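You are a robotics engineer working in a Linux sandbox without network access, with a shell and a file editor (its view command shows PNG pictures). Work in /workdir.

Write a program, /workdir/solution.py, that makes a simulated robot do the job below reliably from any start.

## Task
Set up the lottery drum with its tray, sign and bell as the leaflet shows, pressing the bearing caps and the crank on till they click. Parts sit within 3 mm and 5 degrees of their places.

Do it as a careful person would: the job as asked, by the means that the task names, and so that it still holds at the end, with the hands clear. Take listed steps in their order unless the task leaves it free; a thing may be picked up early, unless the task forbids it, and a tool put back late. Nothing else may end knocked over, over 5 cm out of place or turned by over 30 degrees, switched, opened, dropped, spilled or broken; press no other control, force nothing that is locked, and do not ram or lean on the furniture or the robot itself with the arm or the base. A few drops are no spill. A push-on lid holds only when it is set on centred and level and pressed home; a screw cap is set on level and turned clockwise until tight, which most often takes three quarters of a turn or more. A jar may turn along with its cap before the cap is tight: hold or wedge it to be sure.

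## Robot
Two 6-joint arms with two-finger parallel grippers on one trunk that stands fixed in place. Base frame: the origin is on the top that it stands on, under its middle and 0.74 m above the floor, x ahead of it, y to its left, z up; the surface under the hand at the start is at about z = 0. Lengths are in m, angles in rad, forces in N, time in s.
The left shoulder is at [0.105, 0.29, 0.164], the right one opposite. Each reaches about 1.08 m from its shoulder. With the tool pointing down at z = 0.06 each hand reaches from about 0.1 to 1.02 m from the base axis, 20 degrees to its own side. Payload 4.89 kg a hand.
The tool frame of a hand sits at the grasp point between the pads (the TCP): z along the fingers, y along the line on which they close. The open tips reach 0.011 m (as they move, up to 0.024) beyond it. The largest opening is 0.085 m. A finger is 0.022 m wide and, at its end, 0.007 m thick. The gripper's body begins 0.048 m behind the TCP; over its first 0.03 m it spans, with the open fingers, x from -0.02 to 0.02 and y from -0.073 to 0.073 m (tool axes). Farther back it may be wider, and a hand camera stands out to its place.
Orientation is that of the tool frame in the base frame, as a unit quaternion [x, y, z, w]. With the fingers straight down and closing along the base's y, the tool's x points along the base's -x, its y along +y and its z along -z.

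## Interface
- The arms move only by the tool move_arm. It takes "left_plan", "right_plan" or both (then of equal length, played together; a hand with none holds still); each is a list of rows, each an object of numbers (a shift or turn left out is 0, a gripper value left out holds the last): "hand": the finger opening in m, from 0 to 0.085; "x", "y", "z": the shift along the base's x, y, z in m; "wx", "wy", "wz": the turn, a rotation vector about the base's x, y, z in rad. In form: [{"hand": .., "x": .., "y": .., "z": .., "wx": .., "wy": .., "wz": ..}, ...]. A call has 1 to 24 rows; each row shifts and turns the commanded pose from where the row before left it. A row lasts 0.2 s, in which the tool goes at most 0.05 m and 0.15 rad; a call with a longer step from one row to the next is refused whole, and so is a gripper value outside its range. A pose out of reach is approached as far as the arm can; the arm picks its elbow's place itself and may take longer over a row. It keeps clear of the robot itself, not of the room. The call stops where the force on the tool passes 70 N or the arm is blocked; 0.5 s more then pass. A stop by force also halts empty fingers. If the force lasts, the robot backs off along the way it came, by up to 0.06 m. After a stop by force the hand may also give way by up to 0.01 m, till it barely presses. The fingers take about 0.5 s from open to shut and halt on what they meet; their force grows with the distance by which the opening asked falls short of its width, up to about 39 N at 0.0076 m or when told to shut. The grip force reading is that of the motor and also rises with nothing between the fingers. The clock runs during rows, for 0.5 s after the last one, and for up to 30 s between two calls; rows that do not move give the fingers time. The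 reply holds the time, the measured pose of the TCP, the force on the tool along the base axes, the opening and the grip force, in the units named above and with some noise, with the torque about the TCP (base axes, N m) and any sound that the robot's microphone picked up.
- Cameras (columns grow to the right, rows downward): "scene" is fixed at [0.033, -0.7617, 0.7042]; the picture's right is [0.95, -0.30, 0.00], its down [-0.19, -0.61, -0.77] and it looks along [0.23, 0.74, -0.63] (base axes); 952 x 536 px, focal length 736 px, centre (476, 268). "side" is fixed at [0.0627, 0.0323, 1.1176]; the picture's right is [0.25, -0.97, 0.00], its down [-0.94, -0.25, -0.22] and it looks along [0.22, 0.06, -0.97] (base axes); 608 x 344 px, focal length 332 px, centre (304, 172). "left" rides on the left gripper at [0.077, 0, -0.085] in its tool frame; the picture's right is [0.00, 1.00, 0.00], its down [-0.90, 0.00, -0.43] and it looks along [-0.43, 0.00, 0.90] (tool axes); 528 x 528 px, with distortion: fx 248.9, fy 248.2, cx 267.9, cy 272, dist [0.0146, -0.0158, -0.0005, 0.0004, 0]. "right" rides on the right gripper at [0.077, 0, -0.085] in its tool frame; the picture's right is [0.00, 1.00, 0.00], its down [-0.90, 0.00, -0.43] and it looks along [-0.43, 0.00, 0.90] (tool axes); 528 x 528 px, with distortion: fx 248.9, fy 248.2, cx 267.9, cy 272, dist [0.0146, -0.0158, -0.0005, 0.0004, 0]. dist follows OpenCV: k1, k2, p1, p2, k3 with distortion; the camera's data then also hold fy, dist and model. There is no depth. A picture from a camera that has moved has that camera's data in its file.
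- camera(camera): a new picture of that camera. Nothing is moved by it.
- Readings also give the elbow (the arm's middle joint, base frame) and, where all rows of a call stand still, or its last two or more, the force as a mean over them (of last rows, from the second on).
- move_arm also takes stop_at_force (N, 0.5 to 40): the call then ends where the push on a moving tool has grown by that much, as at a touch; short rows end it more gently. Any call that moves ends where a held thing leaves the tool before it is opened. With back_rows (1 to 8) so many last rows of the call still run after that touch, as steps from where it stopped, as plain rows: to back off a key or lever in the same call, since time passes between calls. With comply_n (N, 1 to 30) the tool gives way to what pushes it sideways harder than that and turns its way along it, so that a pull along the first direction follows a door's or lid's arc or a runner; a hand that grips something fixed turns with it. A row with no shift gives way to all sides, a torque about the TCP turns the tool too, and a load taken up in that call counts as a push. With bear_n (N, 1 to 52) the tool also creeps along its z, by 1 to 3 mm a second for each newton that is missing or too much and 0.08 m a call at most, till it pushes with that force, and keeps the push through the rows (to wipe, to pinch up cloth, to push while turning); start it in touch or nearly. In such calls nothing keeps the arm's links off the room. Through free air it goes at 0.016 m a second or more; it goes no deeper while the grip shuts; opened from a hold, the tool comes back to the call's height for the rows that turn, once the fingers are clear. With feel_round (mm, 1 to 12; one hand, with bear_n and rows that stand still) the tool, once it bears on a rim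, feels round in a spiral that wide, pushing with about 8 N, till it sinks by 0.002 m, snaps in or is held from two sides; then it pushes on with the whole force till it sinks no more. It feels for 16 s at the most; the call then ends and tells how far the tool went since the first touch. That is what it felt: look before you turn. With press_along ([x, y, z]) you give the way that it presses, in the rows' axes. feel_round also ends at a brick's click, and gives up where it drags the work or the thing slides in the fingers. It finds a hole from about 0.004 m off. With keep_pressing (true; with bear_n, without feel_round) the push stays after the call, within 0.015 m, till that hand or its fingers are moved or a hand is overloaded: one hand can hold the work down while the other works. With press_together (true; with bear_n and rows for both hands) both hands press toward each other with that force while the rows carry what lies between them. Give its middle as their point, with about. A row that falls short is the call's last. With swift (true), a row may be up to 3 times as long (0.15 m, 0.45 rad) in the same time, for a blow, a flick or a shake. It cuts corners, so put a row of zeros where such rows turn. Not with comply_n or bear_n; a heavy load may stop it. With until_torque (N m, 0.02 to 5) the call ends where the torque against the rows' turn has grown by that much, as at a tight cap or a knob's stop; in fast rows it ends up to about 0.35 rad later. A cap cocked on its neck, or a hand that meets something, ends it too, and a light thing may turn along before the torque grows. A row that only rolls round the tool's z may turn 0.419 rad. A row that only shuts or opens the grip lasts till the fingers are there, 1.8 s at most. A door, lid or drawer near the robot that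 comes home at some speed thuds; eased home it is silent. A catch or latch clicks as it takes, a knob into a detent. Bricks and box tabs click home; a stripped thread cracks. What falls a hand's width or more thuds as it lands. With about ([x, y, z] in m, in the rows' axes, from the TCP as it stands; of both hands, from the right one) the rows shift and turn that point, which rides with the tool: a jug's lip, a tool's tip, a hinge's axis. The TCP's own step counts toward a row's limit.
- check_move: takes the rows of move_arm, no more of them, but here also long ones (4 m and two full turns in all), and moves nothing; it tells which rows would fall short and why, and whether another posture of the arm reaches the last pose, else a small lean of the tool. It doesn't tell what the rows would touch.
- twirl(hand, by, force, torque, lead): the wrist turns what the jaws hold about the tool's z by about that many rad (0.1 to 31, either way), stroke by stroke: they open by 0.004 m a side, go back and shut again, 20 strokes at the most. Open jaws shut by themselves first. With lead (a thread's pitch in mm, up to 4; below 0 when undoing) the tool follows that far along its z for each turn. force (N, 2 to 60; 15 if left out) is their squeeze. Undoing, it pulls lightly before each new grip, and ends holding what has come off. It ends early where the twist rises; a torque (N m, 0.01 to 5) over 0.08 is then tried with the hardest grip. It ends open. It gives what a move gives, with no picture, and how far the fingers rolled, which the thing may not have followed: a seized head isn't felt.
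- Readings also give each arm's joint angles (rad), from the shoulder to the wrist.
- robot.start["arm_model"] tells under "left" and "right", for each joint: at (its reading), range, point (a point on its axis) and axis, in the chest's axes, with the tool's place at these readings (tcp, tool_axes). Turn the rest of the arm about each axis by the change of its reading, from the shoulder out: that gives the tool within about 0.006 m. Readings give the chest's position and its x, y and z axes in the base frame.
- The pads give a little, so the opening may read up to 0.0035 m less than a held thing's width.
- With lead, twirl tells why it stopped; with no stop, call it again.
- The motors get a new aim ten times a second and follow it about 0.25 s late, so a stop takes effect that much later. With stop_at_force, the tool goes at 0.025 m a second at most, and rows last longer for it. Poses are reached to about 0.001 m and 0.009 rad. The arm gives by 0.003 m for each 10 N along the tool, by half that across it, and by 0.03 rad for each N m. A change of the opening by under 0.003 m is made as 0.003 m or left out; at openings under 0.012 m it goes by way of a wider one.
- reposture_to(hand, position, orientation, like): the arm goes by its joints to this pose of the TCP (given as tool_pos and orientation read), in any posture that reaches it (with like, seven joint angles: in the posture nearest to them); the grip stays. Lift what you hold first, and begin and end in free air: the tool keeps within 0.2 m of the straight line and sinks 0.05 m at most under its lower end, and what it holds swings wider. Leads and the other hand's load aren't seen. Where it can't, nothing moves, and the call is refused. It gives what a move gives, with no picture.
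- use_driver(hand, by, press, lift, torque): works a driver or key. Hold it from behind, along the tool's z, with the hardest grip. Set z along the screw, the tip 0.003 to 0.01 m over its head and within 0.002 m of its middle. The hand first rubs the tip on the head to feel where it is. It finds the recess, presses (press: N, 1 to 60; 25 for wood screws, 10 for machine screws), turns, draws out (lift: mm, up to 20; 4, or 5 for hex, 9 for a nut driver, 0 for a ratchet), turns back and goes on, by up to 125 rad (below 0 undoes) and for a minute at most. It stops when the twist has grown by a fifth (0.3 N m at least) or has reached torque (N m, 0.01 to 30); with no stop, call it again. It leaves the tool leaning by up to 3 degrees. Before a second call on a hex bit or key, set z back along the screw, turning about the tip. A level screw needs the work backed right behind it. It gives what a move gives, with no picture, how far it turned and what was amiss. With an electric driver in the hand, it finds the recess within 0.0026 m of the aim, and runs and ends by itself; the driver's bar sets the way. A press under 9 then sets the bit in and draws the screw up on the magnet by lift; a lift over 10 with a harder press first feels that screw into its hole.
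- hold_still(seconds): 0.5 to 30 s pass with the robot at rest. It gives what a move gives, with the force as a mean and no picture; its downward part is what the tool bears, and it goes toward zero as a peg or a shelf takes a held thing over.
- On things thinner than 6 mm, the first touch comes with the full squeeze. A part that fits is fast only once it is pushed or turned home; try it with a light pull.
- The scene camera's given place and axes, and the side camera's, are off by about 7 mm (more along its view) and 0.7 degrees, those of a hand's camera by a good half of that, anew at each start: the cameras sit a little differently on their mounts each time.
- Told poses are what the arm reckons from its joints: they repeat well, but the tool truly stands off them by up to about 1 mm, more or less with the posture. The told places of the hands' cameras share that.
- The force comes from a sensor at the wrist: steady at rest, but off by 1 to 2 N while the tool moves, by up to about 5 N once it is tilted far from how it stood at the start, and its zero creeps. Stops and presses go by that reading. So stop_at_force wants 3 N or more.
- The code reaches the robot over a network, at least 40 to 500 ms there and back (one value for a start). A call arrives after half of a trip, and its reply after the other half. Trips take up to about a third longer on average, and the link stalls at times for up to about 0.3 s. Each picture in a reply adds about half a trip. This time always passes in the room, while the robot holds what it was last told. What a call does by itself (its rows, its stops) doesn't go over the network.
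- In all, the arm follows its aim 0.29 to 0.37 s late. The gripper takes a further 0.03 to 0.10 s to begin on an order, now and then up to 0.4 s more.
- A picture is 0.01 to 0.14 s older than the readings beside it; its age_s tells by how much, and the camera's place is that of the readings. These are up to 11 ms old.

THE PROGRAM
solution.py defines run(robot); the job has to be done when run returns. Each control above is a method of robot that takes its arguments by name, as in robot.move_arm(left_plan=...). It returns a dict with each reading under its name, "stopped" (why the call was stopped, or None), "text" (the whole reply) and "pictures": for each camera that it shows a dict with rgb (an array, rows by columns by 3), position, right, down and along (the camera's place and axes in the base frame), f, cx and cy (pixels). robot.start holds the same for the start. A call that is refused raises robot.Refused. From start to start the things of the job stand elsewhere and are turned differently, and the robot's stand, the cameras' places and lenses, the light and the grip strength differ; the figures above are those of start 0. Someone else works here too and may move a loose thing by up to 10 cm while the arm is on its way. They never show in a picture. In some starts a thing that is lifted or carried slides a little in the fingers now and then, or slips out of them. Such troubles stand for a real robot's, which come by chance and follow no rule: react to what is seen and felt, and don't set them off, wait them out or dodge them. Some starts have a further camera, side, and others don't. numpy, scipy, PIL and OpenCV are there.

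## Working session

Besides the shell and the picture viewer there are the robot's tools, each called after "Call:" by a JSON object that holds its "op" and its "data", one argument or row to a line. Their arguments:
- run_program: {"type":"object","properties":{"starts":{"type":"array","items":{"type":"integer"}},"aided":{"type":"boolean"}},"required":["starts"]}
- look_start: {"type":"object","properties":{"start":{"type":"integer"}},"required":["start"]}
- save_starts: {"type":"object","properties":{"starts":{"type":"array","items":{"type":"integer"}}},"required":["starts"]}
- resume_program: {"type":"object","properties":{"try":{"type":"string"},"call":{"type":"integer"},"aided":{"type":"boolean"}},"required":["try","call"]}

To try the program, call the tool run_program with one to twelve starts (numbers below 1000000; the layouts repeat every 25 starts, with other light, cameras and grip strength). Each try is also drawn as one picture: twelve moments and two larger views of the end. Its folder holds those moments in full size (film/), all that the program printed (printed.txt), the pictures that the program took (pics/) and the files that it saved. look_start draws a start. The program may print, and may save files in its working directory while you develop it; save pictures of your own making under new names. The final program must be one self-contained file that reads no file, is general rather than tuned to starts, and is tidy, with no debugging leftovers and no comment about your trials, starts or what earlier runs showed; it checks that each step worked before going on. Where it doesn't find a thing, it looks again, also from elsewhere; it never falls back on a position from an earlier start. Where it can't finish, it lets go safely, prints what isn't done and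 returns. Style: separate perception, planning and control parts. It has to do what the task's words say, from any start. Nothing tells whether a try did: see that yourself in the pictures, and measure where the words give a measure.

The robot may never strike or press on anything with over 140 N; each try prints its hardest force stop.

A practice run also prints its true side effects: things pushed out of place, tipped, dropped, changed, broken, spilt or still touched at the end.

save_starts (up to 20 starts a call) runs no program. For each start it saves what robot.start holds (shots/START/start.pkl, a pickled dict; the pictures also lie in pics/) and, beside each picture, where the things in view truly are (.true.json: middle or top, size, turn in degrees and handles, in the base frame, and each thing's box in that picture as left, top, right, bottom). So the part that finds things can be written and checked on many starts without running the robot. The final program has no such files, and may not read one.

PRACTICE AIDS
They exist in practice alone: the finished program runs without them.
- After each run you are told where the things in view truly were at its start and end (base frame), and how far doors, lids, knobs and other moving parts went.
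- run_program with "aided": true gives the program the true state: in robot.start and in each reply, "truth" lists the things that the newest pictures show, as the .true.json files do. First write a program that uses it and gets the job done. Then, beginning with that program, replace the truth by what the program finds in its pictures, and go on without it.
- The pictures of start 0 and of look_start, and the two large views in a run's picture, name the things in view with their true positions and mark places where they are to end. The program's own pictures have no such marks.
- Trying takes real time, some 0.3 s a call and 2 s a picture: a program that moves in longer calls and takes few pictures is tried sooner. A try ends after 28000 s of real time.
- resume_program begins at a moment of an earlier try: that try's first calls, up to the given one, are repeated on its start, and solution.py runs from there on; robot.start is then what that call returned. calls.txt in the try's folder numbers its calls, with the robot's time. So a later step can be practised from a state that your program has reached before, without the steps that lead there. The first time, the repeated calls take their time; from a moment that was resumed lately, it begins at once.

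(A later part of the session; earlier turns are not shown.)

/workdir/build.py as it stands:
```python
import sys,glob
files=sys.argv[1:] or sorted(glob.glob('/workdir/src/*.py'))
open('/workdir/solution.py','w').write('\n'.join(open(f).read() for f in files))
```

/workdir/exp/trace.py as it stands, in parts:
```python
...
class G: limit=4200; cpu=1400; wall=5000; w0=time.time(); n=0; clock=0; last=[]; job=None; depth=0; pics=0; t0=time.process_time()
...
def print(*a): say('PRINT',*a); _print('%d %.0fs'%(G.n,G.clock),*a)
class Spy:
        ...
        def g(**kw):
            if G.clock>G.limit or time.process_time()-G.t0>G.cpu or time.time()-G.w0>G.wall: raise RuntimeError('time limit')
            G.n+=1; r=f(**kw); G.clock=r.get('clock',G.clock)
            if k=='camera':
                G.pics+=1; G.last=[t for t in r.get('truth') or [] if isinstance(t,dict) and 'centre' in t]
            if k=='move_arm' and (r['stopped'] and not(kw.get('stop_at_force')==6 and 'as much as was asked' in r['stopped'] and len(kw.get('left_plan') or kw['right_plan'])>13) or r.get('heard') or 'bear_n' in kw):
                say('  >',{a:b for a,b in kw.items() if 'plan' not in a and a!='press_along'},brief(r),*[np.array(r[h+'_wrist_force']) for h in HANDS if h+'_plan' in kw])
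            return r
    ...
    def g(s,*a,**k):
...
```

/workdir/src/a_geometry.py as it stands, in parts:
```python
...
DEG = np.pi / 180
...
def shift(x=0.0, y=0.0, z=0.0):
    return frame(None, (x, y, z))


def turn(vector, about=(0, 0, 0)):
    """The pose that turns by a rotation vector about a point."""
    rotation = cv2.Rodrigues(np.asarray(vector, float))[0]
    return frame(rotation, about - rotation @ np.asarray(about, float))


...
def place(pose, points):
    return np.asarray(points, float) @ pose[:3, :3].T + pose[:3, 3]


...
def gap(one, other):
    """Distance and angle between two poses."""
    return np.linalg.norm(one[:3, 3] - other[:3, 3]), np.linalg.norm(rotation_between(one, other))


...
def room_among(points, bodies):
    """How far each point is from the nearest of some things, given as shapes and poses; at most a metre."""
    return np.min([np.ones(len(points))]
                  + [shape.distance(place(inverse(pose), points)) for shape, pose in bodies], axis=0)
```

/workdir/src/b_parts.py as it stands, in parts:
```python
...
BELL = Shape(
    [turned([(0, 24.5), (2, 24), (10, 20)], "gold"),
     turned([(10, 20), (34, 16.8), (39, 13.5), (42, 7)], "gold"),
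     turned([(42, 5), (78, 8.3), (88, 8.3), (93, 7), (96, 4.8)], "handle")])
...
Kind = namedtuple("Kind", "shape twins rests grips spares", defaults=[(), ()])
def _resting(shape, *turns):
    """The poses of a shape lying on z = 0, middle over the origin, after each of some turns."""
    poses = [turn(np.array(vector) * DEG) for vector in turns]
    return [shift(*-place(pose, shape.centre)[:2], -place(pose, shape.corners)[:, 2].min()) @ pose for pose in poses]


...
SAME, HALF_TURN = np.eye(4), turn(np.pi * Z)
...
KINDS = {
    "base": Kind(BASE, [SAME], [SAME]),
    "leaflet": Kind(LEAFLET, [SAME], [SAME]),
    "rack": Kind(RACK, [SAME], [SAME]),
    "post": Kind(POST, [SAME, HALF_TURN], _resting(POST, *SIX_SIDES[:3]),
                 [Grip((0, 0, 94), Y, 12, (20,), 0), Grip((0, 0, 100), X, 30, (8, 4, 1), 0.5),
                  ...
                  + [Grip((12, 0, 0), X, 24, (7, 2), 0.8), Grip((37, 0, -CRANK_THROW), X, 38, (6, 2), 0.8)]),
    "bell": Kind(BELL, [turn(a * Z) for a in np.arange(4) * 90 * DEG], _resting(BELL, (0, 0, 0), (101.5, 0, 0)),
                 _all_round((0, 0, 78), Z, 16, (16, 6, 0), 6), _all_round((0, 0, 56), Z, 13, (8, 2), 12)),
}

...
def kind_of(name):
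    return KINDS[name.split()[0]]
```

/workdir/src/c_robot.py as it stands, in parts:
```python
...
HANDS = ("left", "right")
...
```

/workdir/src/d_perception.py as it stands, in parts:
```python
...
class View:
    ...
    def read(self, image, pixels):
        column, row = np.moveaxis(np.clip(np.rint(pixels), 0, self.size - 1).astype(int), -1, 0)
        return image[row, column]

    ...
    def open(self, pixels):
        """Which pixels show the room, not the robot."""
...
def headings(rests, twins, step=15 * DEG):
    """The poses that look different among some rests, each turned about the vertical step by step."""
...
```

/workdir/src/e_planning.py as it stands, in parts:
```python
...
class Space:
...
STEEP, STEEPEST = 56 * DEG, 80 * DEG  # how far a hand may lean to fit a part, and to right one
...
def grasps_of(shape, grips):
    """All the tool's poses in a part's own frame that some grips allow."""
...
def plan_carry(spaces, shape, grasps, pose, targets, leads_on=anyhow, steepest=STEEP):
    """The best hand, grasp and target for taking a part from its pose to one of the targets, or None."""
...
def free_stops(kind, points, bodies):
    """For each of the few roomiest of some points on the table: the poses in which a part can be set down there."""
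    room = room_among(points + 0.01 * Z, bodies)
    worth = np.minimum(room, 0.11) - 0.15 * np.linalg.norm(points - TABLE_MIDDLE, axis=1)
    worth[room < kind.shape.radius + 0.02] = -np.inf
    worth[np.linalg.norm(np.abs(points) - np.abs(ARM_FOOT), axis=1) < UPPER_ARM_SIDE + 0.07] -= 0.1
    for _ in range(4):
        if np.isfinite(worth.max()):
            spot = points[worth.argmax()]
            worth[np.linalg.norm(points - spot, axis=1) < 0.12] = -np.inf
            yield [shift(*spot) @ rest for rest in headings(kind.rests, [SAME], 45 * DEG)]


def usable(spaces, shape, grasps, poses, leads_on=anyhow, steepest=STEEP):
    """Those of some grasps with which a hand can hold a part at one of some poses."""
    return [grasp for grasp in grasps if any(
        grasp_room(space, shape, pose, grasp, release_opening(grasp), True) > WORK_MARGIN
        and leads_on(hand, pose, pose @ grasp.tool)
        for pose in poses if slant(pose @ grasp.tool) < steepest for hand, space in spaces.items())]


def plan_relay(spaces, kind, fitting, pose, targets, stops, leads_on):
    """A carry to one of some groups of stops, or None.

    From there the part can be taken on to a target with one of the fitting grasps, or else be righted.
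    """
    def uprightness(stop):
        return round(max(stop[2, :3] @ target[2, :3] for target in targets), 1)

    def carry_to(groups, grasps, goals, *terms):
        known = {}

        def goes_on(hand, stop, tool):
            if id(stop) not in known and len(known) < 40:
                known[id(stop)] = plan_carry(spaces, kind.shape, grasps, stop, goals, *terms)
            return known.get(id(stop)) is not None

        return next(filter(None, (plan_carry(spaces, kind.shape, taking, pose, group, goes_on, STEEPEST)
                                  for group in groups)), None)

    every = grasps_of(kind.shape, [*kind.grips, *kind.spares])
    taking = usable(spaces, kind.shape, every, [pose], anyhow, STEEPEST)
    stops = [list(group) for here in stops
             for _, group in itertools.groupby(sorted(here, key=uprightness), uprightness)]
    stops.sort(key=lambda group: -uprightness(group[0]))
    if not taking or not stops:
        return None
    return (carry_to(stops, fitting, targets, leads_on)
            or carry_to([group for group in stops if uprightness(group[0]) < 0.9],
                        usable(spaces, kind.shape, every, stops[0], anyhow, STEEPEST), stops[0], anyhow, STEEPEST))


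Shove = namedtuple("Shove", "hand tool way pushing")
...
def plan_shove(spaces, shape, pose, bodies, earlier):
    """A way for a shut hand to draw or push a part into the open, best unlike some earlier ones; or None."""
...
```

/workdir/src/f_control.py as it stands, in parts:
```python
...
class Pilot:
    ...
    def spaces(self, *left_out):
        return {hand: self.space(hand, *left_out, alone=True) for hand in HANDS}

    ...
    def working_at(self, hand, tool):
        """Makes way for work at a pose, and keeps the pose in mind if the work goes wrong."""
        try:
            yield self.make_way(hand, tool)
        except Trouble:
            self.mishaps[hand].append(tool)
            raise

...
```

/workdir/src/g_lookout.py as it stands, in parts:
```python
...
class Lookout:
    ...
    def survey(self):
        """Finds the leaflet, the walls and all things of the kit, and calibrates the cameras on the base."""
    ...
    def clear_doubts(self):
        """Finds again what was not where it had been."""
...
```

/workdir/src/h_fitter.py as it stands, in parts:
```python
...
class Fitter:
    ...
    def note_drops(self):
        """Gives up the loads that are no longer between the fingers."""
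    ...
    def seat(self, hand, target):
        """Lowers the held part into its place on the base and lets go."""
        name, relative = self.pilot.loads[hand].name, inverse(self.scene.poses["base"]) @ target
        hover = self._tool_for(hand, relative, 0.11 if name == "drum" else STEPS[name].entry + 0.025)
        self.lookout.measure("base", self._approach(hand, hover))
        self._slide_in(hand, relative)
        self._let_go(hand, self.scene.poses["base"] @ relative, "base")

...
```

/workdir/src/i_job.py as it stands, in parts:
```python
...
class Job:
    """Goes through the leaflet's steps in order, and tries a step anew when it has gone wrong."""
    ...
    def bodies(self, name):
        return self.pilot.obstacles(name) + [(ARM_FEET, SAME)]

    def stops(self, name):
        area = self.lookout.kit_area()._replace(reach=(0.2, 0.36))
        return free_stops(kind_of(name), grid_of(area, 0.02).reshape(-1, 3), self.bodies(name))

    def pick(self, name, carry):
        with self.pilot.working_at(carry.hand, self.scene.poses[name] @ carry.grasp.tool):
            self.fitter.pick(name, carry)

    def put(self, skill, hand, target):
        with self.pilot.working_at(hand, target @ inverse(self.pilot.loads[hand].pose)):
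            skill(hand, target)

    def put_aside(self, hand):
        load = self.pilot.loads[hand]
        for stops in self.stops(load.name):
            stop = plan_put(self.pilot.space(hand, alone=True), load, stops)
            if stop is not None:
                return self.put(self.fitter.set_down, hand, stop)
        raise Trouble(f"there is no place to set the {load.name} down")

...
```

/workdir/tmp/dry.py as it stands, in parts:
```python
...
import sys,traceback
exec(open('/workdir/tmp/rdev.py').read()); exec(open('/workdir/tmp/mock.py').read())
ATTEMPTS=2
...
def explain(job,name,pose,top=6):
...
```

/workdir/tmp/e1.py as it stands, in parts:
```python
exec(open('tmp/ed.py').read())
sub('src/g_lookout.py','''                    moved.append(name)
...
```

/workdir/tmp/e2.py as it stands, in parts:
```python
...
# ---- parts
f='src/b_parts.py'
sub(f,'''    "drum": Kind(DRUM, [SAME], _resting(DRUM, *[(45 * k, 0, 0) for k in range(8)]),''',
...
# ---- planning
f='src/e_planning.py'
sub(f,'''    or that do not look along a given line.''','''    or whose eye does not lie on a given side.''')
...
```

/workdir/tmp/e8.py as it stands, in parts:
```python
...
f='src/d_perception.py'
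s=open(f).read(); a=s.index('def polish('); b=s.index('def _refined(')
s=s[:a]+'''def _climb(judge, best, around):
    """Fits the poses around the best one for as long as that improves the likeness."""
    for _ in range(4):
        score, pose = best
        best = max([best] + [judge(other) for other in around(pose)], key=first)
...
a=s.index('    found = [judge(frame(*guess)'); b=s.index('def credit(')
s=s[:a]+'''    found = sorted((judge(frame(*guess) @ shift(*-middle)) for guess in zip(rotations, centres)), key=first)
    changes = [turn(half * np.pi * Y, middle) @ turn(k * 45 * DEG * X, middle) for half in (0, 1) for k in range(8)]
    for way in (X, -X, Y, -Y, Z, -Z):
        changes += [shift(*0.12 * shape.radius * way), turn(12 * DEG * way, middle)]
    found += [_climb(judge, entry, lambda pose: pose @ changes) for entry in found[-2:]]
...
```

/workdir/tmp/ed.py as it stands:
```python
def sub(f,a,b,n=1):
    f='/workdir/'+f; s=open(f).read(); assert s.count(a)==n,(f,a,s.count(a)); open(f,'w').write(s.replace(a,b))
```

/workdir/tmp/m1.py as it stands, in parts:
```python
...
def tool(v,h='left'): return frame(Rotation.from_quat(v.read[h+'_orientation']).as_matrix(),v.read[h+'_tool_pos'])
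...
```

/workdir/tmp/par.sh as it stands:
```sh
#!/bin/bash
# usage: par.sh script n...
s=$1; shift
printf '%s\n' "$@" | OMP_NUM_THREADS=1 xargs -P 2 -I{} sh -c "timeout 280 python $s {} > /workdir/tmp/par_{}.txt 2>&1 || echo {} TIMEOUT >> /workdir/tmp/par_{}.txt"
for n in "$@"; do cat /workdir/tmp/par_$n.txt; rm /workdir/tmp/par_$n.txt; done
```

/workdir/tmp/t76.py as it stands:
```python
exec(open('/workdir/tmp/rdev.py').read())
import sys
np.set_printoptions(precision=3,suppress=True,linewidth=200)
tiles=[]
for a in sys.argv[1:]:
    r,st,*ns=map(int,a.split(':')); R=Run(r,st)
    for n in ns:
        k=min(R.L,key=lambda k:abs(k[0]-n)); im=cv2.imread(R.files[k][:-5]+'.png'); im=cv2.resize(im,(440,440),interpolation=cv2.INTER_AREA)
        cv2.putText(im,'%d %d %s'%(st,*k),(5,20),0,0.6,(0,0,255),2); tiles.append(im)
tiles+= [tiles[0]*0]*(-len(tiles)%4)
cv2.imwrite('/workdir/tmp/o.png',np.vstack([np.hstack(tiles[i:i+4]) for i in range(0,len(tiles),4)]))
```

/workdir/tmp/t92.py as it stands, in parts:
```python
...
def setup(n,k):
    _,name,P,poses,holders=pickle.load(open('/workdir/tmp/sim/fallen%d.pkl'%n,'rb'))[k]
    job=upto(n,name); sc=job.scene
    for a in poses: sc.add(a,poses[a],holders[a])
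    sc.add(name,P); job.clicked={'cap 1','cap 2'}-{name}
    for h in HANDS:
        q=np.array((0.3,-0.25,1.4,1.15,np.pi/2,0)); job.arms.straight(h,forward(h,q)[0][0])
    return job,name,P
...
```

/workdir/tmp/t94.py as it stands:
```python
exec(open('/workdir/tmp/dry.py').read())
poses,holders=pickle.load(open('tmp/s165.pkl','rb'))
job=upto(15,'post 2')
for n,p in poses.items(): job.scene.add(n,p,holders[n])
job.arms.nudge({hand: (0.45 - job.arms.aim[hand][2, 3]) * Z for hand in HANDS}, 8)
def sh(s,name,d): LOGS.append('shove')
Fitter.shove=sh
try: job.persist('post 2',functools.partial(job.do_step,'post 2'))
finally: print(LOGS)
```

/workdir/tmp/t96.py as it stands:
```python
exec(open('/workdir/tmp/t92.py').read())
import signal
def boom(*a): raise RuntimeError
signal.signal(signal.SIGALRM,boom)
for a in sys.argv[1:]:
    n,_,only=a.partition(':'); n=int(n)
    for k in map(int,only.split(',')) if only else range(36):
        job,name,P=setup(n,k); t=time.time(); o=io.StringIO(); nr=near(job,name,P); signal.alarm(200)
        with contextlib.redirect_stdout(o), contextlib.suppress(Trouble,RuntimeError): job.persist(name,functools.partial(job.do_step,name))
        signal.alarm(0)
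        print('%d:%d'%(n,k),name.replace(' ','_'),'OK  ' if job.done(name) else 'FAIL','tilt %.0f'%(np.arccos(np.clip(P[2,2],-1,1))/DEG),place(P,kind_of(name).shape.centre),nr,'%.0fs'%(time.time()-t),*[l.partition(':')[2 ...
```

```bash
cd /workdir && sleep 200; wc -l tmp/full0.txt; grep -v " OK " tmp/full0.txt | cut -c1-200; python - <<'EOF'
exec(open('tmp/ed.py').read())
sub('src/e_planning.py','''    worth[room < kind.shape.radius + 0.02] = -np.inf
''','''    worth[room < kind.shape.radius + 0.02] -= 0.1
    worth[room < kind.shape.radius / 2 + 0.025] = -np.inf
''')
sub('src/e_planning.py','''            yield [shift(*spot) @ rest for rest in headings(kind.rests, [SAME], 45 * DEG)]
''','''            poses = [shift(*spot) @ rest for rest in headings(kind.rests, [SAME], 45 * DEG)]
            yield [pose for pose in poses if room_among(place(pose, kind.shape.probes), bodies).min() > 0.015]
''')
EOF
python tmp/t94.py; cat > tmp/t97.py <<'EOF'
exec(open('/workdir/tmp/t92.py').read())
n,k=map(int,sys.argv[1].split(':')); job,name,P=setup(n,k); kind=kind_of(name); sh=kind.shape; sp=job.pilot.spaces(name)
explain(job,name,P,2)
every=grasps_of(sh,[*kind.grips,*kind.spares]); taking=usable(sp,sh,every,[P],anyhow,STEEPEST)
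print(len(every),len(taking),sorted({(round(g.width*1e3),round(float(g.tool[2,2]),1)) for g in taking}))
targets=list(job.scene.seat(name)@kind.twins); fitting=usable(sp,sh,grasps_of(sh,kind.grips),targets)
for st in job.stops(name):
    t=time.time(); print(st[0][:2,3].round(2),' '.join('%d:%d%d'%(round(s[2,2]),int(plan_carry(sp,sh,taking,P,[s],anyhow,STEEPEST) is not None),int(plan_carry(sp,sh,fitting,s,targets) is not None)) for s in st),'%.0fs'%(time.time()-t))
t=time.time(); r=plan_relay(sp,kind,fitting,P,targets,job.stops(name),anyhow); print(r and r.target,time.time()-t)
EOF
tmp/par.sh tmp/t97.py 13:35 19:18
```

```text
858 tmp/full0.txt
1:23 cap_2 FAIL tilt 180 [0.37 0.02 0.03] base:-0,post_2:10,drum:14,tray:3 200s drag[ 7 11] drag[-4  2] cap 2: there is no free way for the left hand. 
19:18 cap_1 FAIL tilt 180 [0.46 0.01 0.01] base:15 200s drag[ 1 -3] 
['shove', 'shove', 'sign:l/6/15-15°/0.9', 'post 2:l/67/27-0°/2.7', 'post 2:r/30/45-45°/4.3']
  left 324 reachable, 3 free; pans [-3.14  3.14]
     room 4 w13 slant 25 z [-0.4 -0.2 -0.9] x [-0.6  0.8  0.1] {'plane0': 6, 'plane2': 23, 'base1': 29, 'mast13': 17} {'plane0': 4, 'base1': 27, 'mast13': 16} other 40
     room 1 w16 slant 35 z [-0.3  0.5 -0.8] x [ 0.6 -0.6 -0.6] {'plane0': 2, 'mast13': 1} {'plane0': 2, 'mast13': 3} other 40
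  right 403 reachable, 6 free; pans [-3.14  3.14]
     room 4 w13 slant 25 z [-0.4 -0.2 -0.9] x [ 0.6 -0.8 -0.1] {'plane0': 6, 'base1': 29, 'mast13': 17} {'plane0': 4, 'base1': 27, 'mast13': 16} other 40
     room 4 w13 slant 25 z [-0.4 -0.2 -0.9] x [-0.6  0.8  0.1] {'plane0': 6, 'base1': 29, 'mast13': 17} {'plane0': 4, 'base1': 27, 'mast13': 16} other 40
1404 6 [(13, 0.0), (13, 0.3), (16, 0.7)]
[ 0.17 -0.16] 1:01 1:01 1:01 1:01 1:01 1:01 1:01 1:01 0:00 0:00 0:00 0:00 0:00 0:00 0:00 0:00 4s
[ 0.46 -0.18] 1:01 1:01 1:01 1:01 1:01 1:01 1:01 1:01 0:00 0:00 0:00 0:00 0:00 0:00 0:00 0:00 4s
[0.16 0.21] 1:01 1:01 1:01 1:01 1:01 1:01 1:01 1:01 0:00 0:00 0:00 0:00 0:00 0:00 0:00 0:00 4s
[ 0.35 -0.23] 1:01 1:01 1:01 1:01 1:01 1:01 1:01 1:01 0:00 0:00 0:00 0:00 0:00 0:00 0:00 0:00 3s
None 11.600783586502075
  left 280 reachable, 36 free; pans [-3.14  3.14]
     room 11 w37 slant 0 z [-0.  0. -1.] x [-1.   0.1  0. ] {'plane0': 12, 'base1': 12, 'drum6': 29} {'plane0': 14, 'base1': 11, 'drum6': 29} other 40
     room 11 w37 slant 0 z [-0.  0. -1.] x [ 1.  -0.1 -0. ] {'plane0': 12, 'leaflet0': 20, 'base1': 12} {'plane0': 14, 'leaflet0': 20, 'base1': 11} other 40
  right 286 reachable, 24 free; pans [-3.14  3.14]
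     room 11 w37 slant 0 z [-0.  0. -1.] x [-1.   0.1  0. ] {'plane0': 12, 'base1': 12, 'drum6': 29} {'plane0': 14, 'base1': 11, 'drum6': 29} other 40
     room 11 w37 slant 0 z [-0.  0. -1.] x [ 1.  -0.1 -0. ] {'plane0': 12, 'leaflet0': 20, 'base1': 12, 'drum6': 29} {'plane0': 14, 'leaflet0': 20, 'base1': 11, 'drum6': 29} other 40
912 36 [(37, 1.0)]
[ 0.36 -0.26] 1:01 1:01 1:01 1:01 1:01 1:01 1:01 1:01 0:00 0:00 0:00 0:01 0:00 0:00 0:00 0:00 0:00 0:00 0:00 0:00 0:00 0:00 0:00 0:01 0:00 0:00 0:00 0:00 0:00 0:00 0:00 0:00 0:00 0:00 0:00 0:00 0:00 0:00 0:00 0:00 -1:10 -1:10 -1:10 -1:10 -1:10 -1:10 -1:10 -1:10 9s
[0.27 0.33] 1:01 1:01 1:01 1:01 1:01 1:01 1:01 1:01 0:01 0:00 0:00 0:00 0:00 0:00 0:00 0:00 0:00 0:00 0:00 0:00 0:01 0:00 0:00 0:00 0:00 0:00 0:00 0:00 0:00 0:00 0:00 0:00 0:00 0:00 0:00 0:00 0:00 0:00 0:00 0:00 -1:10 -1:10 -1:10 -1:10 -1:10 -1:10 -1:10 -1:10 7s
[0.45 0.11] 1:01 1:01 1:01 1:01 1:01 1:01 1:01 1:01 0:01 0:00 0:00 0:01 0:00 0:01 0:01 0:00 0:00 0:01 0:01 0:00 0:01 0:00 0:00 0:01 0:00 0:00 0:00 0:00 0:00 0:00 0:00 0:00 0:00 0:00 0:00 0:00 0:00 0:00 0:00 0:00 -1:10 -1:10 -1:10 -1:10 -1:10 -1:10 -1:10 -1:10 9s
[0.54 0.23] 1:01 1:01 1:01 1:01 1:01 1:01 1:01 1:01 0:00 0:00 0:00 0:00 0:00 0:00 0:00 0:00 0:00 0:00 0:00 0:00 0:00 0:00 0:00 0:00 0:00 0:00 0:00 0:00 0:00 0:00 0:00 0:00 0:00 0:00 0:00 0:00 0:00 0:00 0:00 0:00 -1:10 -1:10 -1:10 -1:10 -1:10 -1:10 -1:10 -1:10 6s
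None 81.15995764732361
```

```bash
cd /workdir && grep -n "def headings" -A14 src/d_perception.py; python - <<'EOF'
exec(open('tmp/ed.py').read())
sub('src/e_planning.py','''    From there the part can be taken on to a target with one of the fitting grasps, or else be righted.
''','''    From there the part can be taken on to a target with one of the fitting grasps, or else be righted;
    failing both, it at least comes to lie elsewhere.
''')
sub('src/e_planning.py','''    def carry_to(groups, grasps, goals, *terms):
        known = {}

        def goes_on(hand, stop, tool):
            if id(stop) not in known and len(known) < 40:
                known[id(stop)] = plan_carry(spaces, kind.shape, grasps, stop, goals, *terms)
            return known.get(id(stop)) is not None

        return next(filter(None, (plan_carry(spaces, kind.shape, taking, pose, group, goes_on, STEEPEST)
                                  for group in groups)), None)
''','''    def going_on(grasps, goals, *terms):
        known = {}

        def goes_on(hand, stop, tool):
            if id(stop) not in known and len(known) < 40:
                known[id(stop)] = plan_carry(spaces, kind.shape, grasps, stop, goals, *terms)
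            return known.get(id(stop)) is not None

        return goes_on

    def carry_to(groups, condition):
        return next(filter(None, (plan_carry(spaces, kind.shape, taking, pose, group, condition, STEEPEST)
                                  for group in groups)), None)
''')
sub('src/e_planning.py','''    return (carry_to(stops, fitting, targets, leads_on)
            or carry_to([group for group in stops if uprightness(group[0]) < 0.9],
                        usable(spaces, kind.shape, every, stops[0], anyhow, STEEPEST), stops[0], anyhow, STEEPEST))
''','''    return (carry_to([group for group in stops if uprightness(group[0]) > -0.9], going_on(fitting, targets, leads_on))
            or carry_to([group for group in stops if abs(uprightness(group[0])) < 0.9],
                        going_on(usable(spaces, kind.shape, every, stops[0], anyhow, STEEPEST),
                                 stops[0], anyhow, STEEPEST))
            or carry_to([group for group in stops if gap(group[0], pose)[0] > 0.08], anyhow))
''')
EOF
grep "tilt 180" tmp/full0.txt | cut -c1-200 | head -30
```

```text
406:def headings(rests, twins, step=15 * DEG):
407-    """The poses that look different among some rests, each turned about the vertical step by step."""
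408-    poses, covered = [], np.zeros((0, 9))
409-    for rest, angle in itertools.product(rests, np.arange(0, 2 * np.pi - step / 2, step)):
410-        pose = turn(angle * Z) @ rest
411-        if not np.any(covered @ pose[:3, :3].ravel() > 1 + 2 * np.cos(0.8 * step)):
412-            poses.append(pose)
413-            covered = np.vstack([covered] + [(pose @ twin)[:3, :3].ravel() for twin in twins])
414-    return poses
415-
416-
417-def search(shape, rests, views, area, others=(), floor=lambda points: 0 * points[..., 0], seeds=8):
418-    """Likely poses of a shape that lies in an area in one of some rests, best first, each with its likeness."""
419-    step, middle = max(6 * MM, shape.radius / 6), place(rests[0], shape.centre)
420-    grid = grid_of(area, step)
0:19 cap_1 OK   tilt 180 [0.33 0.06 0.03] base:-0,tray:2 6s l/37/45-45°/3.4 r/37/45-45°/2.8 
1:18 cap_1 OK   tilt 180 [0.27 0.06 0.03] base:-0,post_2:9 9s l/37/60-30°/3.3 l/37/45-45°/3.6 
1:23 cap_2 FAIL tilt 180 [0.37 0.02 0.03] base:-0,post_2:10,drum:14,tray:3 200s drag[ 7 11] drag[-4  2] cap 2: there is no free way for the left hand. 
2:23 cap_2 OK   tilt 180 [ 0.27 -0.07  0.01] base:7 7s r/37/30-60°/3.4 r/37/45-45°/3.3 
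3:17 cap_1 OK   tilt 180 [0.18 0.14 0.01]  101s l/19/45-45°/3.1 l/19/45-45°/3.2 r/37/15-15°/1.4 
4:19 cap_1 OK   tilt 180 [0.36 0.07 0.03] base:0,post_1:8 41s r/19/45-45°/3.4 r/19/45-45°/3.3 r/37/15-15°/1.5 
5:18 cap_1 OK   tilt 180 [0.43 0.39 0.01] base:22,rack:19 51s l/19/30-60°/4.8 r/19/60-30°/3.2 l/37/15-15°/1.6 
8:22 cap_2 OK   tilt 180 [0.24 0.19 0.01] base:7,tray:18 6s r/37/30-60°/3.7 r/37/45-45°/2.8 
8:23 cap_2 OK   tilt 180 [0.28 0.14 0.05] base:15,tray:-0 8s r/37/30-60°/3.3 r/37/45-45°/2.8 
9:23 cap_2 OK   tilt 180 [0.22 0.   0.03] base:0,post_2:1,drum:19 29s l/19/45-45°/3.1 l/19/45-45°/3.3 l/37/15-15°/1.6 
12:11 tray OK   tilt 180 [ 0.25 -0.01  0.03] base:-0 52s r/50/30-60°/3.7 l/50/45-45°/3.7 l/50/0-0°/0.9 
13:17 cap_1 OK   tilt 180 [0.29 0.19 0.01] rack:11 25s r/37/45-45°/4.3 l/37/45-45°/3.3 
14:19 cap_1 OK   tilt 180 [0.33 0.05 0.03] base:-0 149s l/19/45-45°/3.2 r/19/45-45°/3.6 l/37/15-15°/1.4 
16:23 cap_2 OK   tilt 180 [0.22 0.1  0.05] base:15,tray:-0 64s r/37/45-45°/3.8 l/37/45-45°/3.4 r/37/15-15°/1.5 
19:18 cap_1 FAIL tilt 180 [0.46 0.01 0.01] base:15 200s drag[ 1 -3] 
19:23 cap_2 OK   tilt 180 [ 0.25 -0.    0.03] base:-0,post_2:11,drum:19,tray:18 22s drag[ 0 15] r/37/45-45°/4.3 r/37/45-45°/3.4 
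```

```bash
cd /workdir && grep -n "\.rests" src/*.py; python - <<'EOF'
exec(open('tmp/ed.py').read())
sub('src/b_parts.py','''    "bell": Kind(BELL, [turn(a * Z) for a in np.arange(4) * 90 * DEG], _resting(BELL, (0, 0, 0), (101.5, 0, 0)),
''','''    "bell": Kind(BELL, [turn(a * Z) for a in np.arange(4) * 90 * DEG],
                 _resting(BELL, (0, 0, 0), *(101.5 * axis for axis in (X, -X, Y, -Y))),
''')
exec(open('tmp/rdev.py').read())
k=KINDS['bell']; print(len(headings(k.rests,k.twins)),len(headings(k.rests[:2],k.twins)))
EOF
tmp/par.sh tmp/t96.py 13:35 19:18 1:23 10:34 2:35 5:33 14:19 2:6 | cut -c1-250
```

```text
src/e_planning.py:389:            poses = [shift(*spot) @ rest for rest in headings(kind.rests, [SAME], 45 * DEG)]
src/g_lookout.py:124:        rests = headings(kind.rests if fallen else kind.rests[:1], kind.twins if shape is kind.shape else [SAME])
src/h_fitter.py:92:                    self.scene.add(load.name, shift(*self.arms.pose(hand)[:2, 3]) @ kind_of(load.name).rests[0])
30 30
13:35 bell OK   tilt 101 [0.13 0.01 0.02]  31s r/13/25-29°/2.2 r/13/30-75°/3.6 r/16/0-0°/0.3 
19:18 cap_1 FAIL tilt 180 [0.46 0.01 0.01] base:15 200s l/37/0-0°/0.5 r/37/0-0°/0.4 l/19/45-45°/3.1 
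1:23 cap_2 OK   tilt 180 [0.37 0.02 0.03] base:-0,post_2:10,drum:14,tray:3 34s l/19/30-60°/3.7 r/22/45-45°/3.6 r/37/45-45°/2.9 
10:34 bell OK   tilt 100 [ 0.08 -0.11  0.02]  42s r/13/15-15°/1.1 r/13/30-75°/3.4 r/16/0-0°/0.2 
2:35 bell OK   tilt 101 [0.25 0.23 0.02] base:7 39s r/13/17-29°/2.3 r/13/41-60°/2.7 r/16/0-0°/0.2 
5:33 bell OK   tilt 101 [0.07 0.07 0.02] mast:6 40s r/13/29-29°/2.7 l/13/42-60°/2.9 r/16/0-0°/0.3 
14:19 cap_1 OK   tilt 180 [0.33 0.05 0.03] base:-0 40s l/19/45-45°/3.2 r/19/45-45°/3.6 l/37/15-15°/1.4 
2:6 post_2 OK   tilt 96 [0.43 0.2  0.02] leaflet:11,base:1,rack:11 29s push[ 3 -2] drag[-2  2] drag[ 2 -3] push[ 3 -2] l/12/55-75°/4.7 r/12/0-0°/0.3 post 2: no hand can take it to its place. 
```

```bash
cd /workdir && cat > exp/grips.py <<'EOF'
def _asm(s):
    s.lookout.survey(); sc=s.scene
    def where(name): return place(sc.poses[name],kind_of(name).shape.centre)
    def shove(name,pushing):
        sh=kind_of(name).shape; c=where(name)
        d=plan_shove(s.pilot.spaces(name),sh,sc.poses[name],s.bodies(name),[Shove(None,None,Z,not pushing)]*8)
        with s.pilot.working_at(d.hand,d.tool): s.fitter.shove(name,d)
        s.lookout.clear_doubts(); print(name,'push' if d.pushing else 'drag',(d.way*1e3).round(),'went',((where(name)-c)*1e3).round())
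    def carry(name,grips,lying=False):
        k=kind_of(name); sp=s.pilot.spaces(name); G_=grasps_of(k.shape,grips)
        for st in s.stops(name):
            st=[p for p in st if abs(p[2,2])<0.5] if lying else [p for p in st if p[2,:3]@sc.poses[name][2,:3]>0.9]
            c=plan_carry(sp,k.shape,G_,sc.poses[name],st,anyhow,STEEPEST)
            if c:
                s.pick(name,c); s.put(s.fitter.set_down,c.hand,c.target); a=where(name); s.lookout.clear_doubts()
                return print(name,'grip',grips[0].point,grips[0].width,'off',((where(name)-a)*1e3).round())
        print(name,'no carry',grips[0].point)
    K=KINDS
    for f,*a in [(shove,'crank',False),(shove,'crank',True),(carry,'crank',K['crank'].spares[-2:-1]),(carry,'crank',K['crank'].spares[-1:]),
                 (shove,'cap 1',False),(shove,'cap 1',True),(carry,'cap 1',K['cap'].spares[3:4]),
                 (carry,'post 1',K['post'].grips[1:],True),*[(carry,'post 1',[g]) for g in K['post'].spares[-3:]],(shove,'post 1',False),(shove,'post 1',True)]:
        try:
            s.fitter.note_drops()
            for h in HANDS:
                if s.pilot.loads[h]: s.put_aside(h)
            s.lookout.clear_doubts(); f(*a)
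        except Trouble as e: print(a[0],f.__name__,'trouble',e)
Job.assemble=_asm
G.limit=2000
EOF
python build.py src/*.py exp/trace.py exp/grips.py
```

```text
(no output)
```

Call:
{"op": "run_program", "data": {
  "starts": [150,153,162],
  "aided": true
}}

```text
start 150: the program ran to its end; ended at 1377 s after 531 calls; force stops 0; side effects: none; picture: runs/035_start150/film.png
truly, at the start (base frame, m): lottery drum base middle [0.409, 0.011, 0.016], turned -82.0 degrees; drum post middle [0.43, 0.295, 0.074], turned 29.0 degrees; drum post middle [0.456, 0.247, 0.074], turned 29.0 degrees; lottery drum middle [0.452, -0.213, 0.069], turned 92.0 degrees; ball tray middle [0.188, -0.053, 0.01], turned 2.0 degrees; hand bell middle [0.348, -0.351, 0.048], turned -112.0 degrees; prize sign middle [0.403, 0.343, 0.06], turned 29.0 degrees; bearing cap middle [0.179, 0.058, 0.011], turned -93.0 degrees; bearing cap middle [0.268, 0.34, 0.011], turned -128.0 degrees; drum crank middle [0.312, -0.241, 0.011], turned -150.0 degrees; lottery drum leaflet middle [0.641, 0.052, 0.133], turned -84.0 degrees; post rack middle [0.43, 0.295, 0.012], turned -61.0 degrees
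truly, at the end (base frame, m): lottery drum base middle [0.409, 0.011, 0.016], turned -82.0 degrees; drum post middle [0.4, 0.286, 0.081], turned 20.0 degrees; drum post middle [0.406, 0.253, 0.078], turned 27.0 degrees; lottery drum middle [0.452, -0.213, 0.069], turned 92.0 degrees; ball tray middle [0.188, -0.053, 0.01], turned 2.0 degrees; hand bell middle [0.348, -0.351, 0.048], turned -112.0 degrees; prize sign middle [0.402, 0.333, 0.06], turned 17.0 degrees; bearing cap middle [0.184, 0.076, 0.011], turned -90.0 degrees; bearing cap middle [0.268, 0.34, 0.011], turned -128.0 degrees; drum crank middle [0.215, -0.203, 0.011], turned -180.0 degrees
67 150s crank drag [-21.  21.   0.] went [ 48. -20.   0.]
94 220s crank push [-70.   0.   0.] went [-21.  10.  -0.]
136 308s crank grip (12, 0, 0) 24 off [-1. -1.  0.]
185 439s crank grip (37, 0, -46.0) 38 off [ 1. -0.  0.]
217 506s cap 1 drag [29. -8.  0.] went [27. -7.  0.]
245 571s cap 1 push [30.  0.  0.] went [27.  1.  0.]
287 654s cap 1 grip (-16, 0, 11) 19 off [ 1.  0. -0.]
305 699s post 1 carry trouble the hand lost its hold
306 700s The post 1 slipped out of the left hand.
323 727s post 1 no carry (0, 0, 5)
323 727s post 1 no carry (0, 0, 48)
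323 727s post 1 no carry (0, 0, 72)
347 798s post 1 push [-61. -35.   0.] went [-15.  -5.  -1.]
529 1358s post 1 shove trouble the post 1 is not to be found
531 1377s Not done: post 1, post 2, tray, drum, cap 1, cap 2, crank, sign, bell.
531 1377s END 531 calls 1377s cpu 446 pics 120

start 153: the program ran to its end; ended at 1393 s after 598 calls; force stops 0; side effects: none; picture: runs/035_start153/film.png
truly, at the start (base frame, m): lottery drum base middle [0.241, -0.046, 0.016], turned 176.0 degrees; drum post middle [0.262, 0.197, 0.074], turned 24.0 degrees; drum post middle [0.285, 0.147, 0.074], turned 24.0 degrees; lottery drum middle [0.36, -0.255, 0.069], turned 96.0 degrees; ball tray middle [0.233, 0.409, 0.01], turned 75.0 degrees; hand bell middle [0.192, -0.357, 0.048], turned 100.0 degrees; prize sign middle [0.24, 0.248, 0.06], turned 24.0 degrees; bearing cap middle [0.139, 0.244, 0.011], turned 124.0 degrees; bearing cap middle [0.099, 0.135, 0.011], turned 29.0 degrees; drum crank middle [0.191, -0.238, 0.011], turned -178.0 degrees; lottery drum leaflet middle [0.563, 0.047, 0.133], turned -83.0 degrees; post rack middle [0.262, 0.197, 0.012], turned -66.0 degrees
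truly, at the end (base frame, m): lottery drum base middle [0.241, -0.046, 0.016], turned 176.0 degrees; drum post middle [0.262, 0.197, 0.074], turned 24.0 degrees; drum post middle [0.026, -0.212, 0.006], turned -12.0 degrees; lottery drum middle [0.36, -0.255, 0.069], turned 96.0 degrees; ball tray middle [0.233, 0.409, 0.01], turned 75.0 degrees; hand bell middle [0.192, -0.357, 0.048], turned 100.0 degrees; prize sign middle [0.24, 0.248, 0.06], turned 24.0 degrees; bearing cap middle [0.139, 0.244, 0.011], turned 124.0 degrees; bearing cap middle [0.044, 0.185, 0.011], turned 45.0 degrees; drum crank middle [0.366, 0.363, 0.011], turned -89.0 degrees
71 148s crank drag [-26.  15.   0.] went [-15.   6.  -0.]
100 220s crank push [30.  0.  0.] went [28.  1.  0.]
151 326s crank grip (12, 0, 0) 24 off [-0.  1. -0.]
194 418s crank grip (37, 0, -46.0) 38 off [1. 0. 0.]
226 489s cap 1 drag [40.  0.  0.] went [39.  0. -0.]
258 558s cap 1 push [26. 15.  0.] went [19. 12. -0.]
308 654s cap 1 grip (-16, 0, 11) 19 off [ 1.  1. -0.]
348 741s post 1 grip (0, 0, 100) 30 off [ 1. -0. -0.]
398 859s post 1 grip (0, 0, 5) 67 off [ 0. -0. -0.]
445 962s post 1 grip (0, 0, 48) 51 off [-0.  1. -0.]
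492 1063s post 1 grip (0, 0, 72) 41 off [-1.  0. -0.]
528 1154s post 1 drag [-69.  40.   0.] went [-66.  36.   0.]
596 1379s post 1 push [-29.   8.   0.] went [-24.   2.  -0.]
598 1393s Not done: post 1, post 2, tray, drum, cap 1, cap 2, crank, sign, bell.
598 1393s END 598 calls 1393s cpu 299 pics 114

start 162: the program ran to its end; ended at 1179 s after 519 calls; force stops 0; side effects: none; picture: runs/035_start162/film.png
truly, at the start (base frame, m): lottery drum base middle [0.357, 0.019, 0.016], turned 10.0 degrees; drum post middle [0.253, 0.307, 0.074], turned 17.0 degrees; drum post middle [0.269, 0.254, 0.074], turned 17.0 degrees; lottery drum middle [0.438, -0.228, 0.069], turned 100.0 degrees; ball tray middle [0.039, 0.149, 0.01], turned -66.0 degrees; hand bell middle [0.219, -0.304, 0.048], turned 163.0 degrees; prize sign middle [0.237, 0.36, 0.06], turned 17.0 degrees; bearing cap middle [0.173, 0.021, 0.011], turned 3.0 degrees; bearing cap middle [0.166, 0.227, 0.011], turned 95.0 degrees; drum crank middle [0.167, -0.184, 0.011], turned 162.0 degrees; lottery drum leaflet middle [0.595, 0.092, 0.133], turned -79.0 degrees; post rack middle [0.253, 0.307, 0.012], turned -73.0 degrees
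truly, at the end (base frame, m): lottery drum base middle [0.357, 0.019, 0.016], turned 10.0 degrees; drum post middle [0.253, 0.307, 0.074], turned 17.0 degrees; drum post middle [0.424, 0.362, 0.006], turned -50.0 degrees; lottery drum middle [0.438, -0.228, 0.069], turned 100.0 degrees; ball tray middle [0.039, 0.149, 0.01], turned -66.0 degrees; hand bell middle [0.219, -0.304, 0.048], turned 163.0 degrees; prize sign middle [0.237, 0.36, 0.06], turned 17.0 degrees; bearing cap middle [0.274, -0.197, 0.011], turned 0.0 degrees; bearing cap middle [0.166, 0.227, 0.011], turned 95.0 degrees; drum crank middle [0.145, -0.161, 0.011], turned -179.0 degrees
72 157s crank drag [ 8. 29.  0.] went [ 0. -0. -0.]
97 211s crank push [29. -8.  0.] went [24. -4.  0.]
144 312s crank grip (12, 0, 0) 24 off [ 1. -1. -0.]
197 438s crank grip (37, 0, -46.0) 38 off [-0. -1.  0.]
225 502s cap 1 drag [ -0. -30.   0.] went [  2. -28.  -0.]
250 561s cap 1 push [ -0. -30.   0.] went [ -1. -28.   0.]
296 655s cap 1 grip (-16, 0, 11) 19 off [1. 0. 0.]
339 749s post 1 grip (0, 0, 100) 30 off [ 0. -0. -1.]
381 846s post 1 grip (0, 0, 5) 67 off [ 0. -0. -0.]
421 930s post 1 grip (0, 0, 48) 51 off [ 0.  0. -0.]
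462 1019s post 1 grip (0, 0, 72) 41 off [ 0. -1. -0.]
491 1097s post 1 drag [ 13. -48.   0.] went [ 13. -46.  -0.]
517 1164s post 1 push [21. 21.  0.] went [18. 17. -0.]
519 1179s Not done: post 1, post 2, tray, drum, cap 1, cap 2, crank, sign, bell.
519 1179s END 519 calls 1179s cpu 241 pics 110
```

```bash
cd /workdir && awk '$1>=300 && $1<=400' runs/035_start150/trace.txt | grep -v "looked at\|way up" | cut -c1-190 | head -60; python tmp/t76.py 35:150:315:323:330:343:347:354:368:380
```

```text
 300  691s    between fingers 0.78
 303  697s set_down left [0.16 0.22 0.01] -90deg
 305  699s     > {} stopped: stopped in row 5 (left hand): the held thing left the tool; the commanded pose is now the measured one [-3.7 -0.3 -1.2]
 305  699s   ! go_over: the hand lost its hold
 305  699s  ! set_down: the hand lost its hold
 305  699s PRINT post 1 carry trouble the hand lost its hold
 306  700s PRINT The post 1 slipped out of the left hand.
 306  700s find post 1
 309  704s    search post 1 1 0.41[0.46 0.25 0.03] -152deg 0.38[0.46 0.23 0.04] 11deg 0.37[0.47 0.24 0.04] 60deg 0.37[0.56 0.14 0.02] -90deg
 309  704s  _closer post 1 [0.46 0.25 0.03] -152deg
 323  727s     search post 1 3 0.21[0.42 0.29 0.03] 60deg 0.19[0.42 0.29 0.04] 54deg 0.19[0.46 0.25 0.02] 29deg 0.16[0.46 0.28 0.03] -29deg
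 323  727s    closer 0.82 [0.45 0.25 0.03] 30deg
 323  727s PRINT post 1 no carry (0, 0, 5)
 323  727s PRINT post 1 no carry (0, 0, 48)
 323  727s PRINT post 1 no carry (0, 0, 72)
 323  727s   plan_shove ('left', array([-0.06, -0.04,  0.  ]), True) 6.7s
 323  727s shove post 1
 331  772s    > {'stop_at_force': 5} stopped: stopped in row 5 (left hand): force [-2.7  1.2  0.3]
 332  774s find post 1
 335  776s    search post 1 1 0.47[0.44 0.25 0.04] -136deg 0.25[0.42 0.29 0.04] -3deg 0.22[0.56 0.15 0.02] 120deg 0.22[0.46 0.25 0.02] 28deg
 335  776s  _closer post 1 [0.44 0.25 0.04] -136deg
 347  798s     search post 1 3 0.21[0.44 0.24 0.03] -156deg 0.19[0.42 0.25 0.04] 114deg 0.18[0.44 0.24 0.03] -169deg 0.17[0.46 0.25 0.03] 30deg
 347  798s    closer 0.76 [0.44 0.24 0.03] 26deg
 347  798s PRINT post 1 push [-61. -35.   0.] went [-15.  -5.  -1.]
 347  798s   plan_shove ('left', array([-0.06, -0.04,  0.  ]), True) 5.0s
 347  798s shove post 1
 350  822s    shows rack 0.44 0.32
 355  835s    > {'stop_at_force': 5} stopped: stopped in row 8 (left hand): force [-0.5  0.6 -0.4]
 356  837s find post 1
 359  840s    search post 1 1 0.56[0.43 0.24 0.03] -138deg 0.47[0.43 0.23 0.04] 30deg 0.33[0.41 0.24 0.04] 13deg 0.29[0.37 0.29 0.04] 164deg
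 359  840s  _closer post 1 [0.43 0.24 0.03] -138deg
 371  861s     search post 1 3 0.29[0.42 0.23 0.03] -151deg 0.22[0.4  0.28 0.04] 2deg 0.21[0.39 0.28 0.04] 50deg 0.18[0.38 0.25 0.03] 76deg
 371  861s    closer 0.29 [0.42 0.23 0.03] -151deg
 371  861s  _closer post 1 [0.43 0.23 0.04] 30deg
 383  899s     search post 1 3 0.31[0.39 0.29 0.04] 58deg 0.25[0.43 0.24 0.03] -150deg 0.24[0.4  0.31 0.04] -5deg 0.20[0.44 0.24 0.03] -122deg
 383  899s    closer 0.31 [0.39 0.29 0.04] 58deg
 386  917s    search post 1 8 0.28[0.42 0.24 0.03] -151deg 0.24[0.4  0.28 0.04] 153deg 0.23[0.39 0.29 0.04] 120deg 0.19[0.39 0.28 0.04] 86deg
 386  917s  _closer post 1 [0.37 0.29 0.04] 164deg
 398  943s     search post 1 3 0.29[0.38 0.28 0.04] 134deg 0.26[0.42 0.23 0.03] -153deg 0.24[0.38 0.29 0.04] 13deg 0.18[0.39 0.27 0.03] 60deg
 398  943s    closer 0.29 [0.38 0.28 0.04] 134deg
 398  943s  _closer post 1 [0.56 0.15 0.02] 161deg
```

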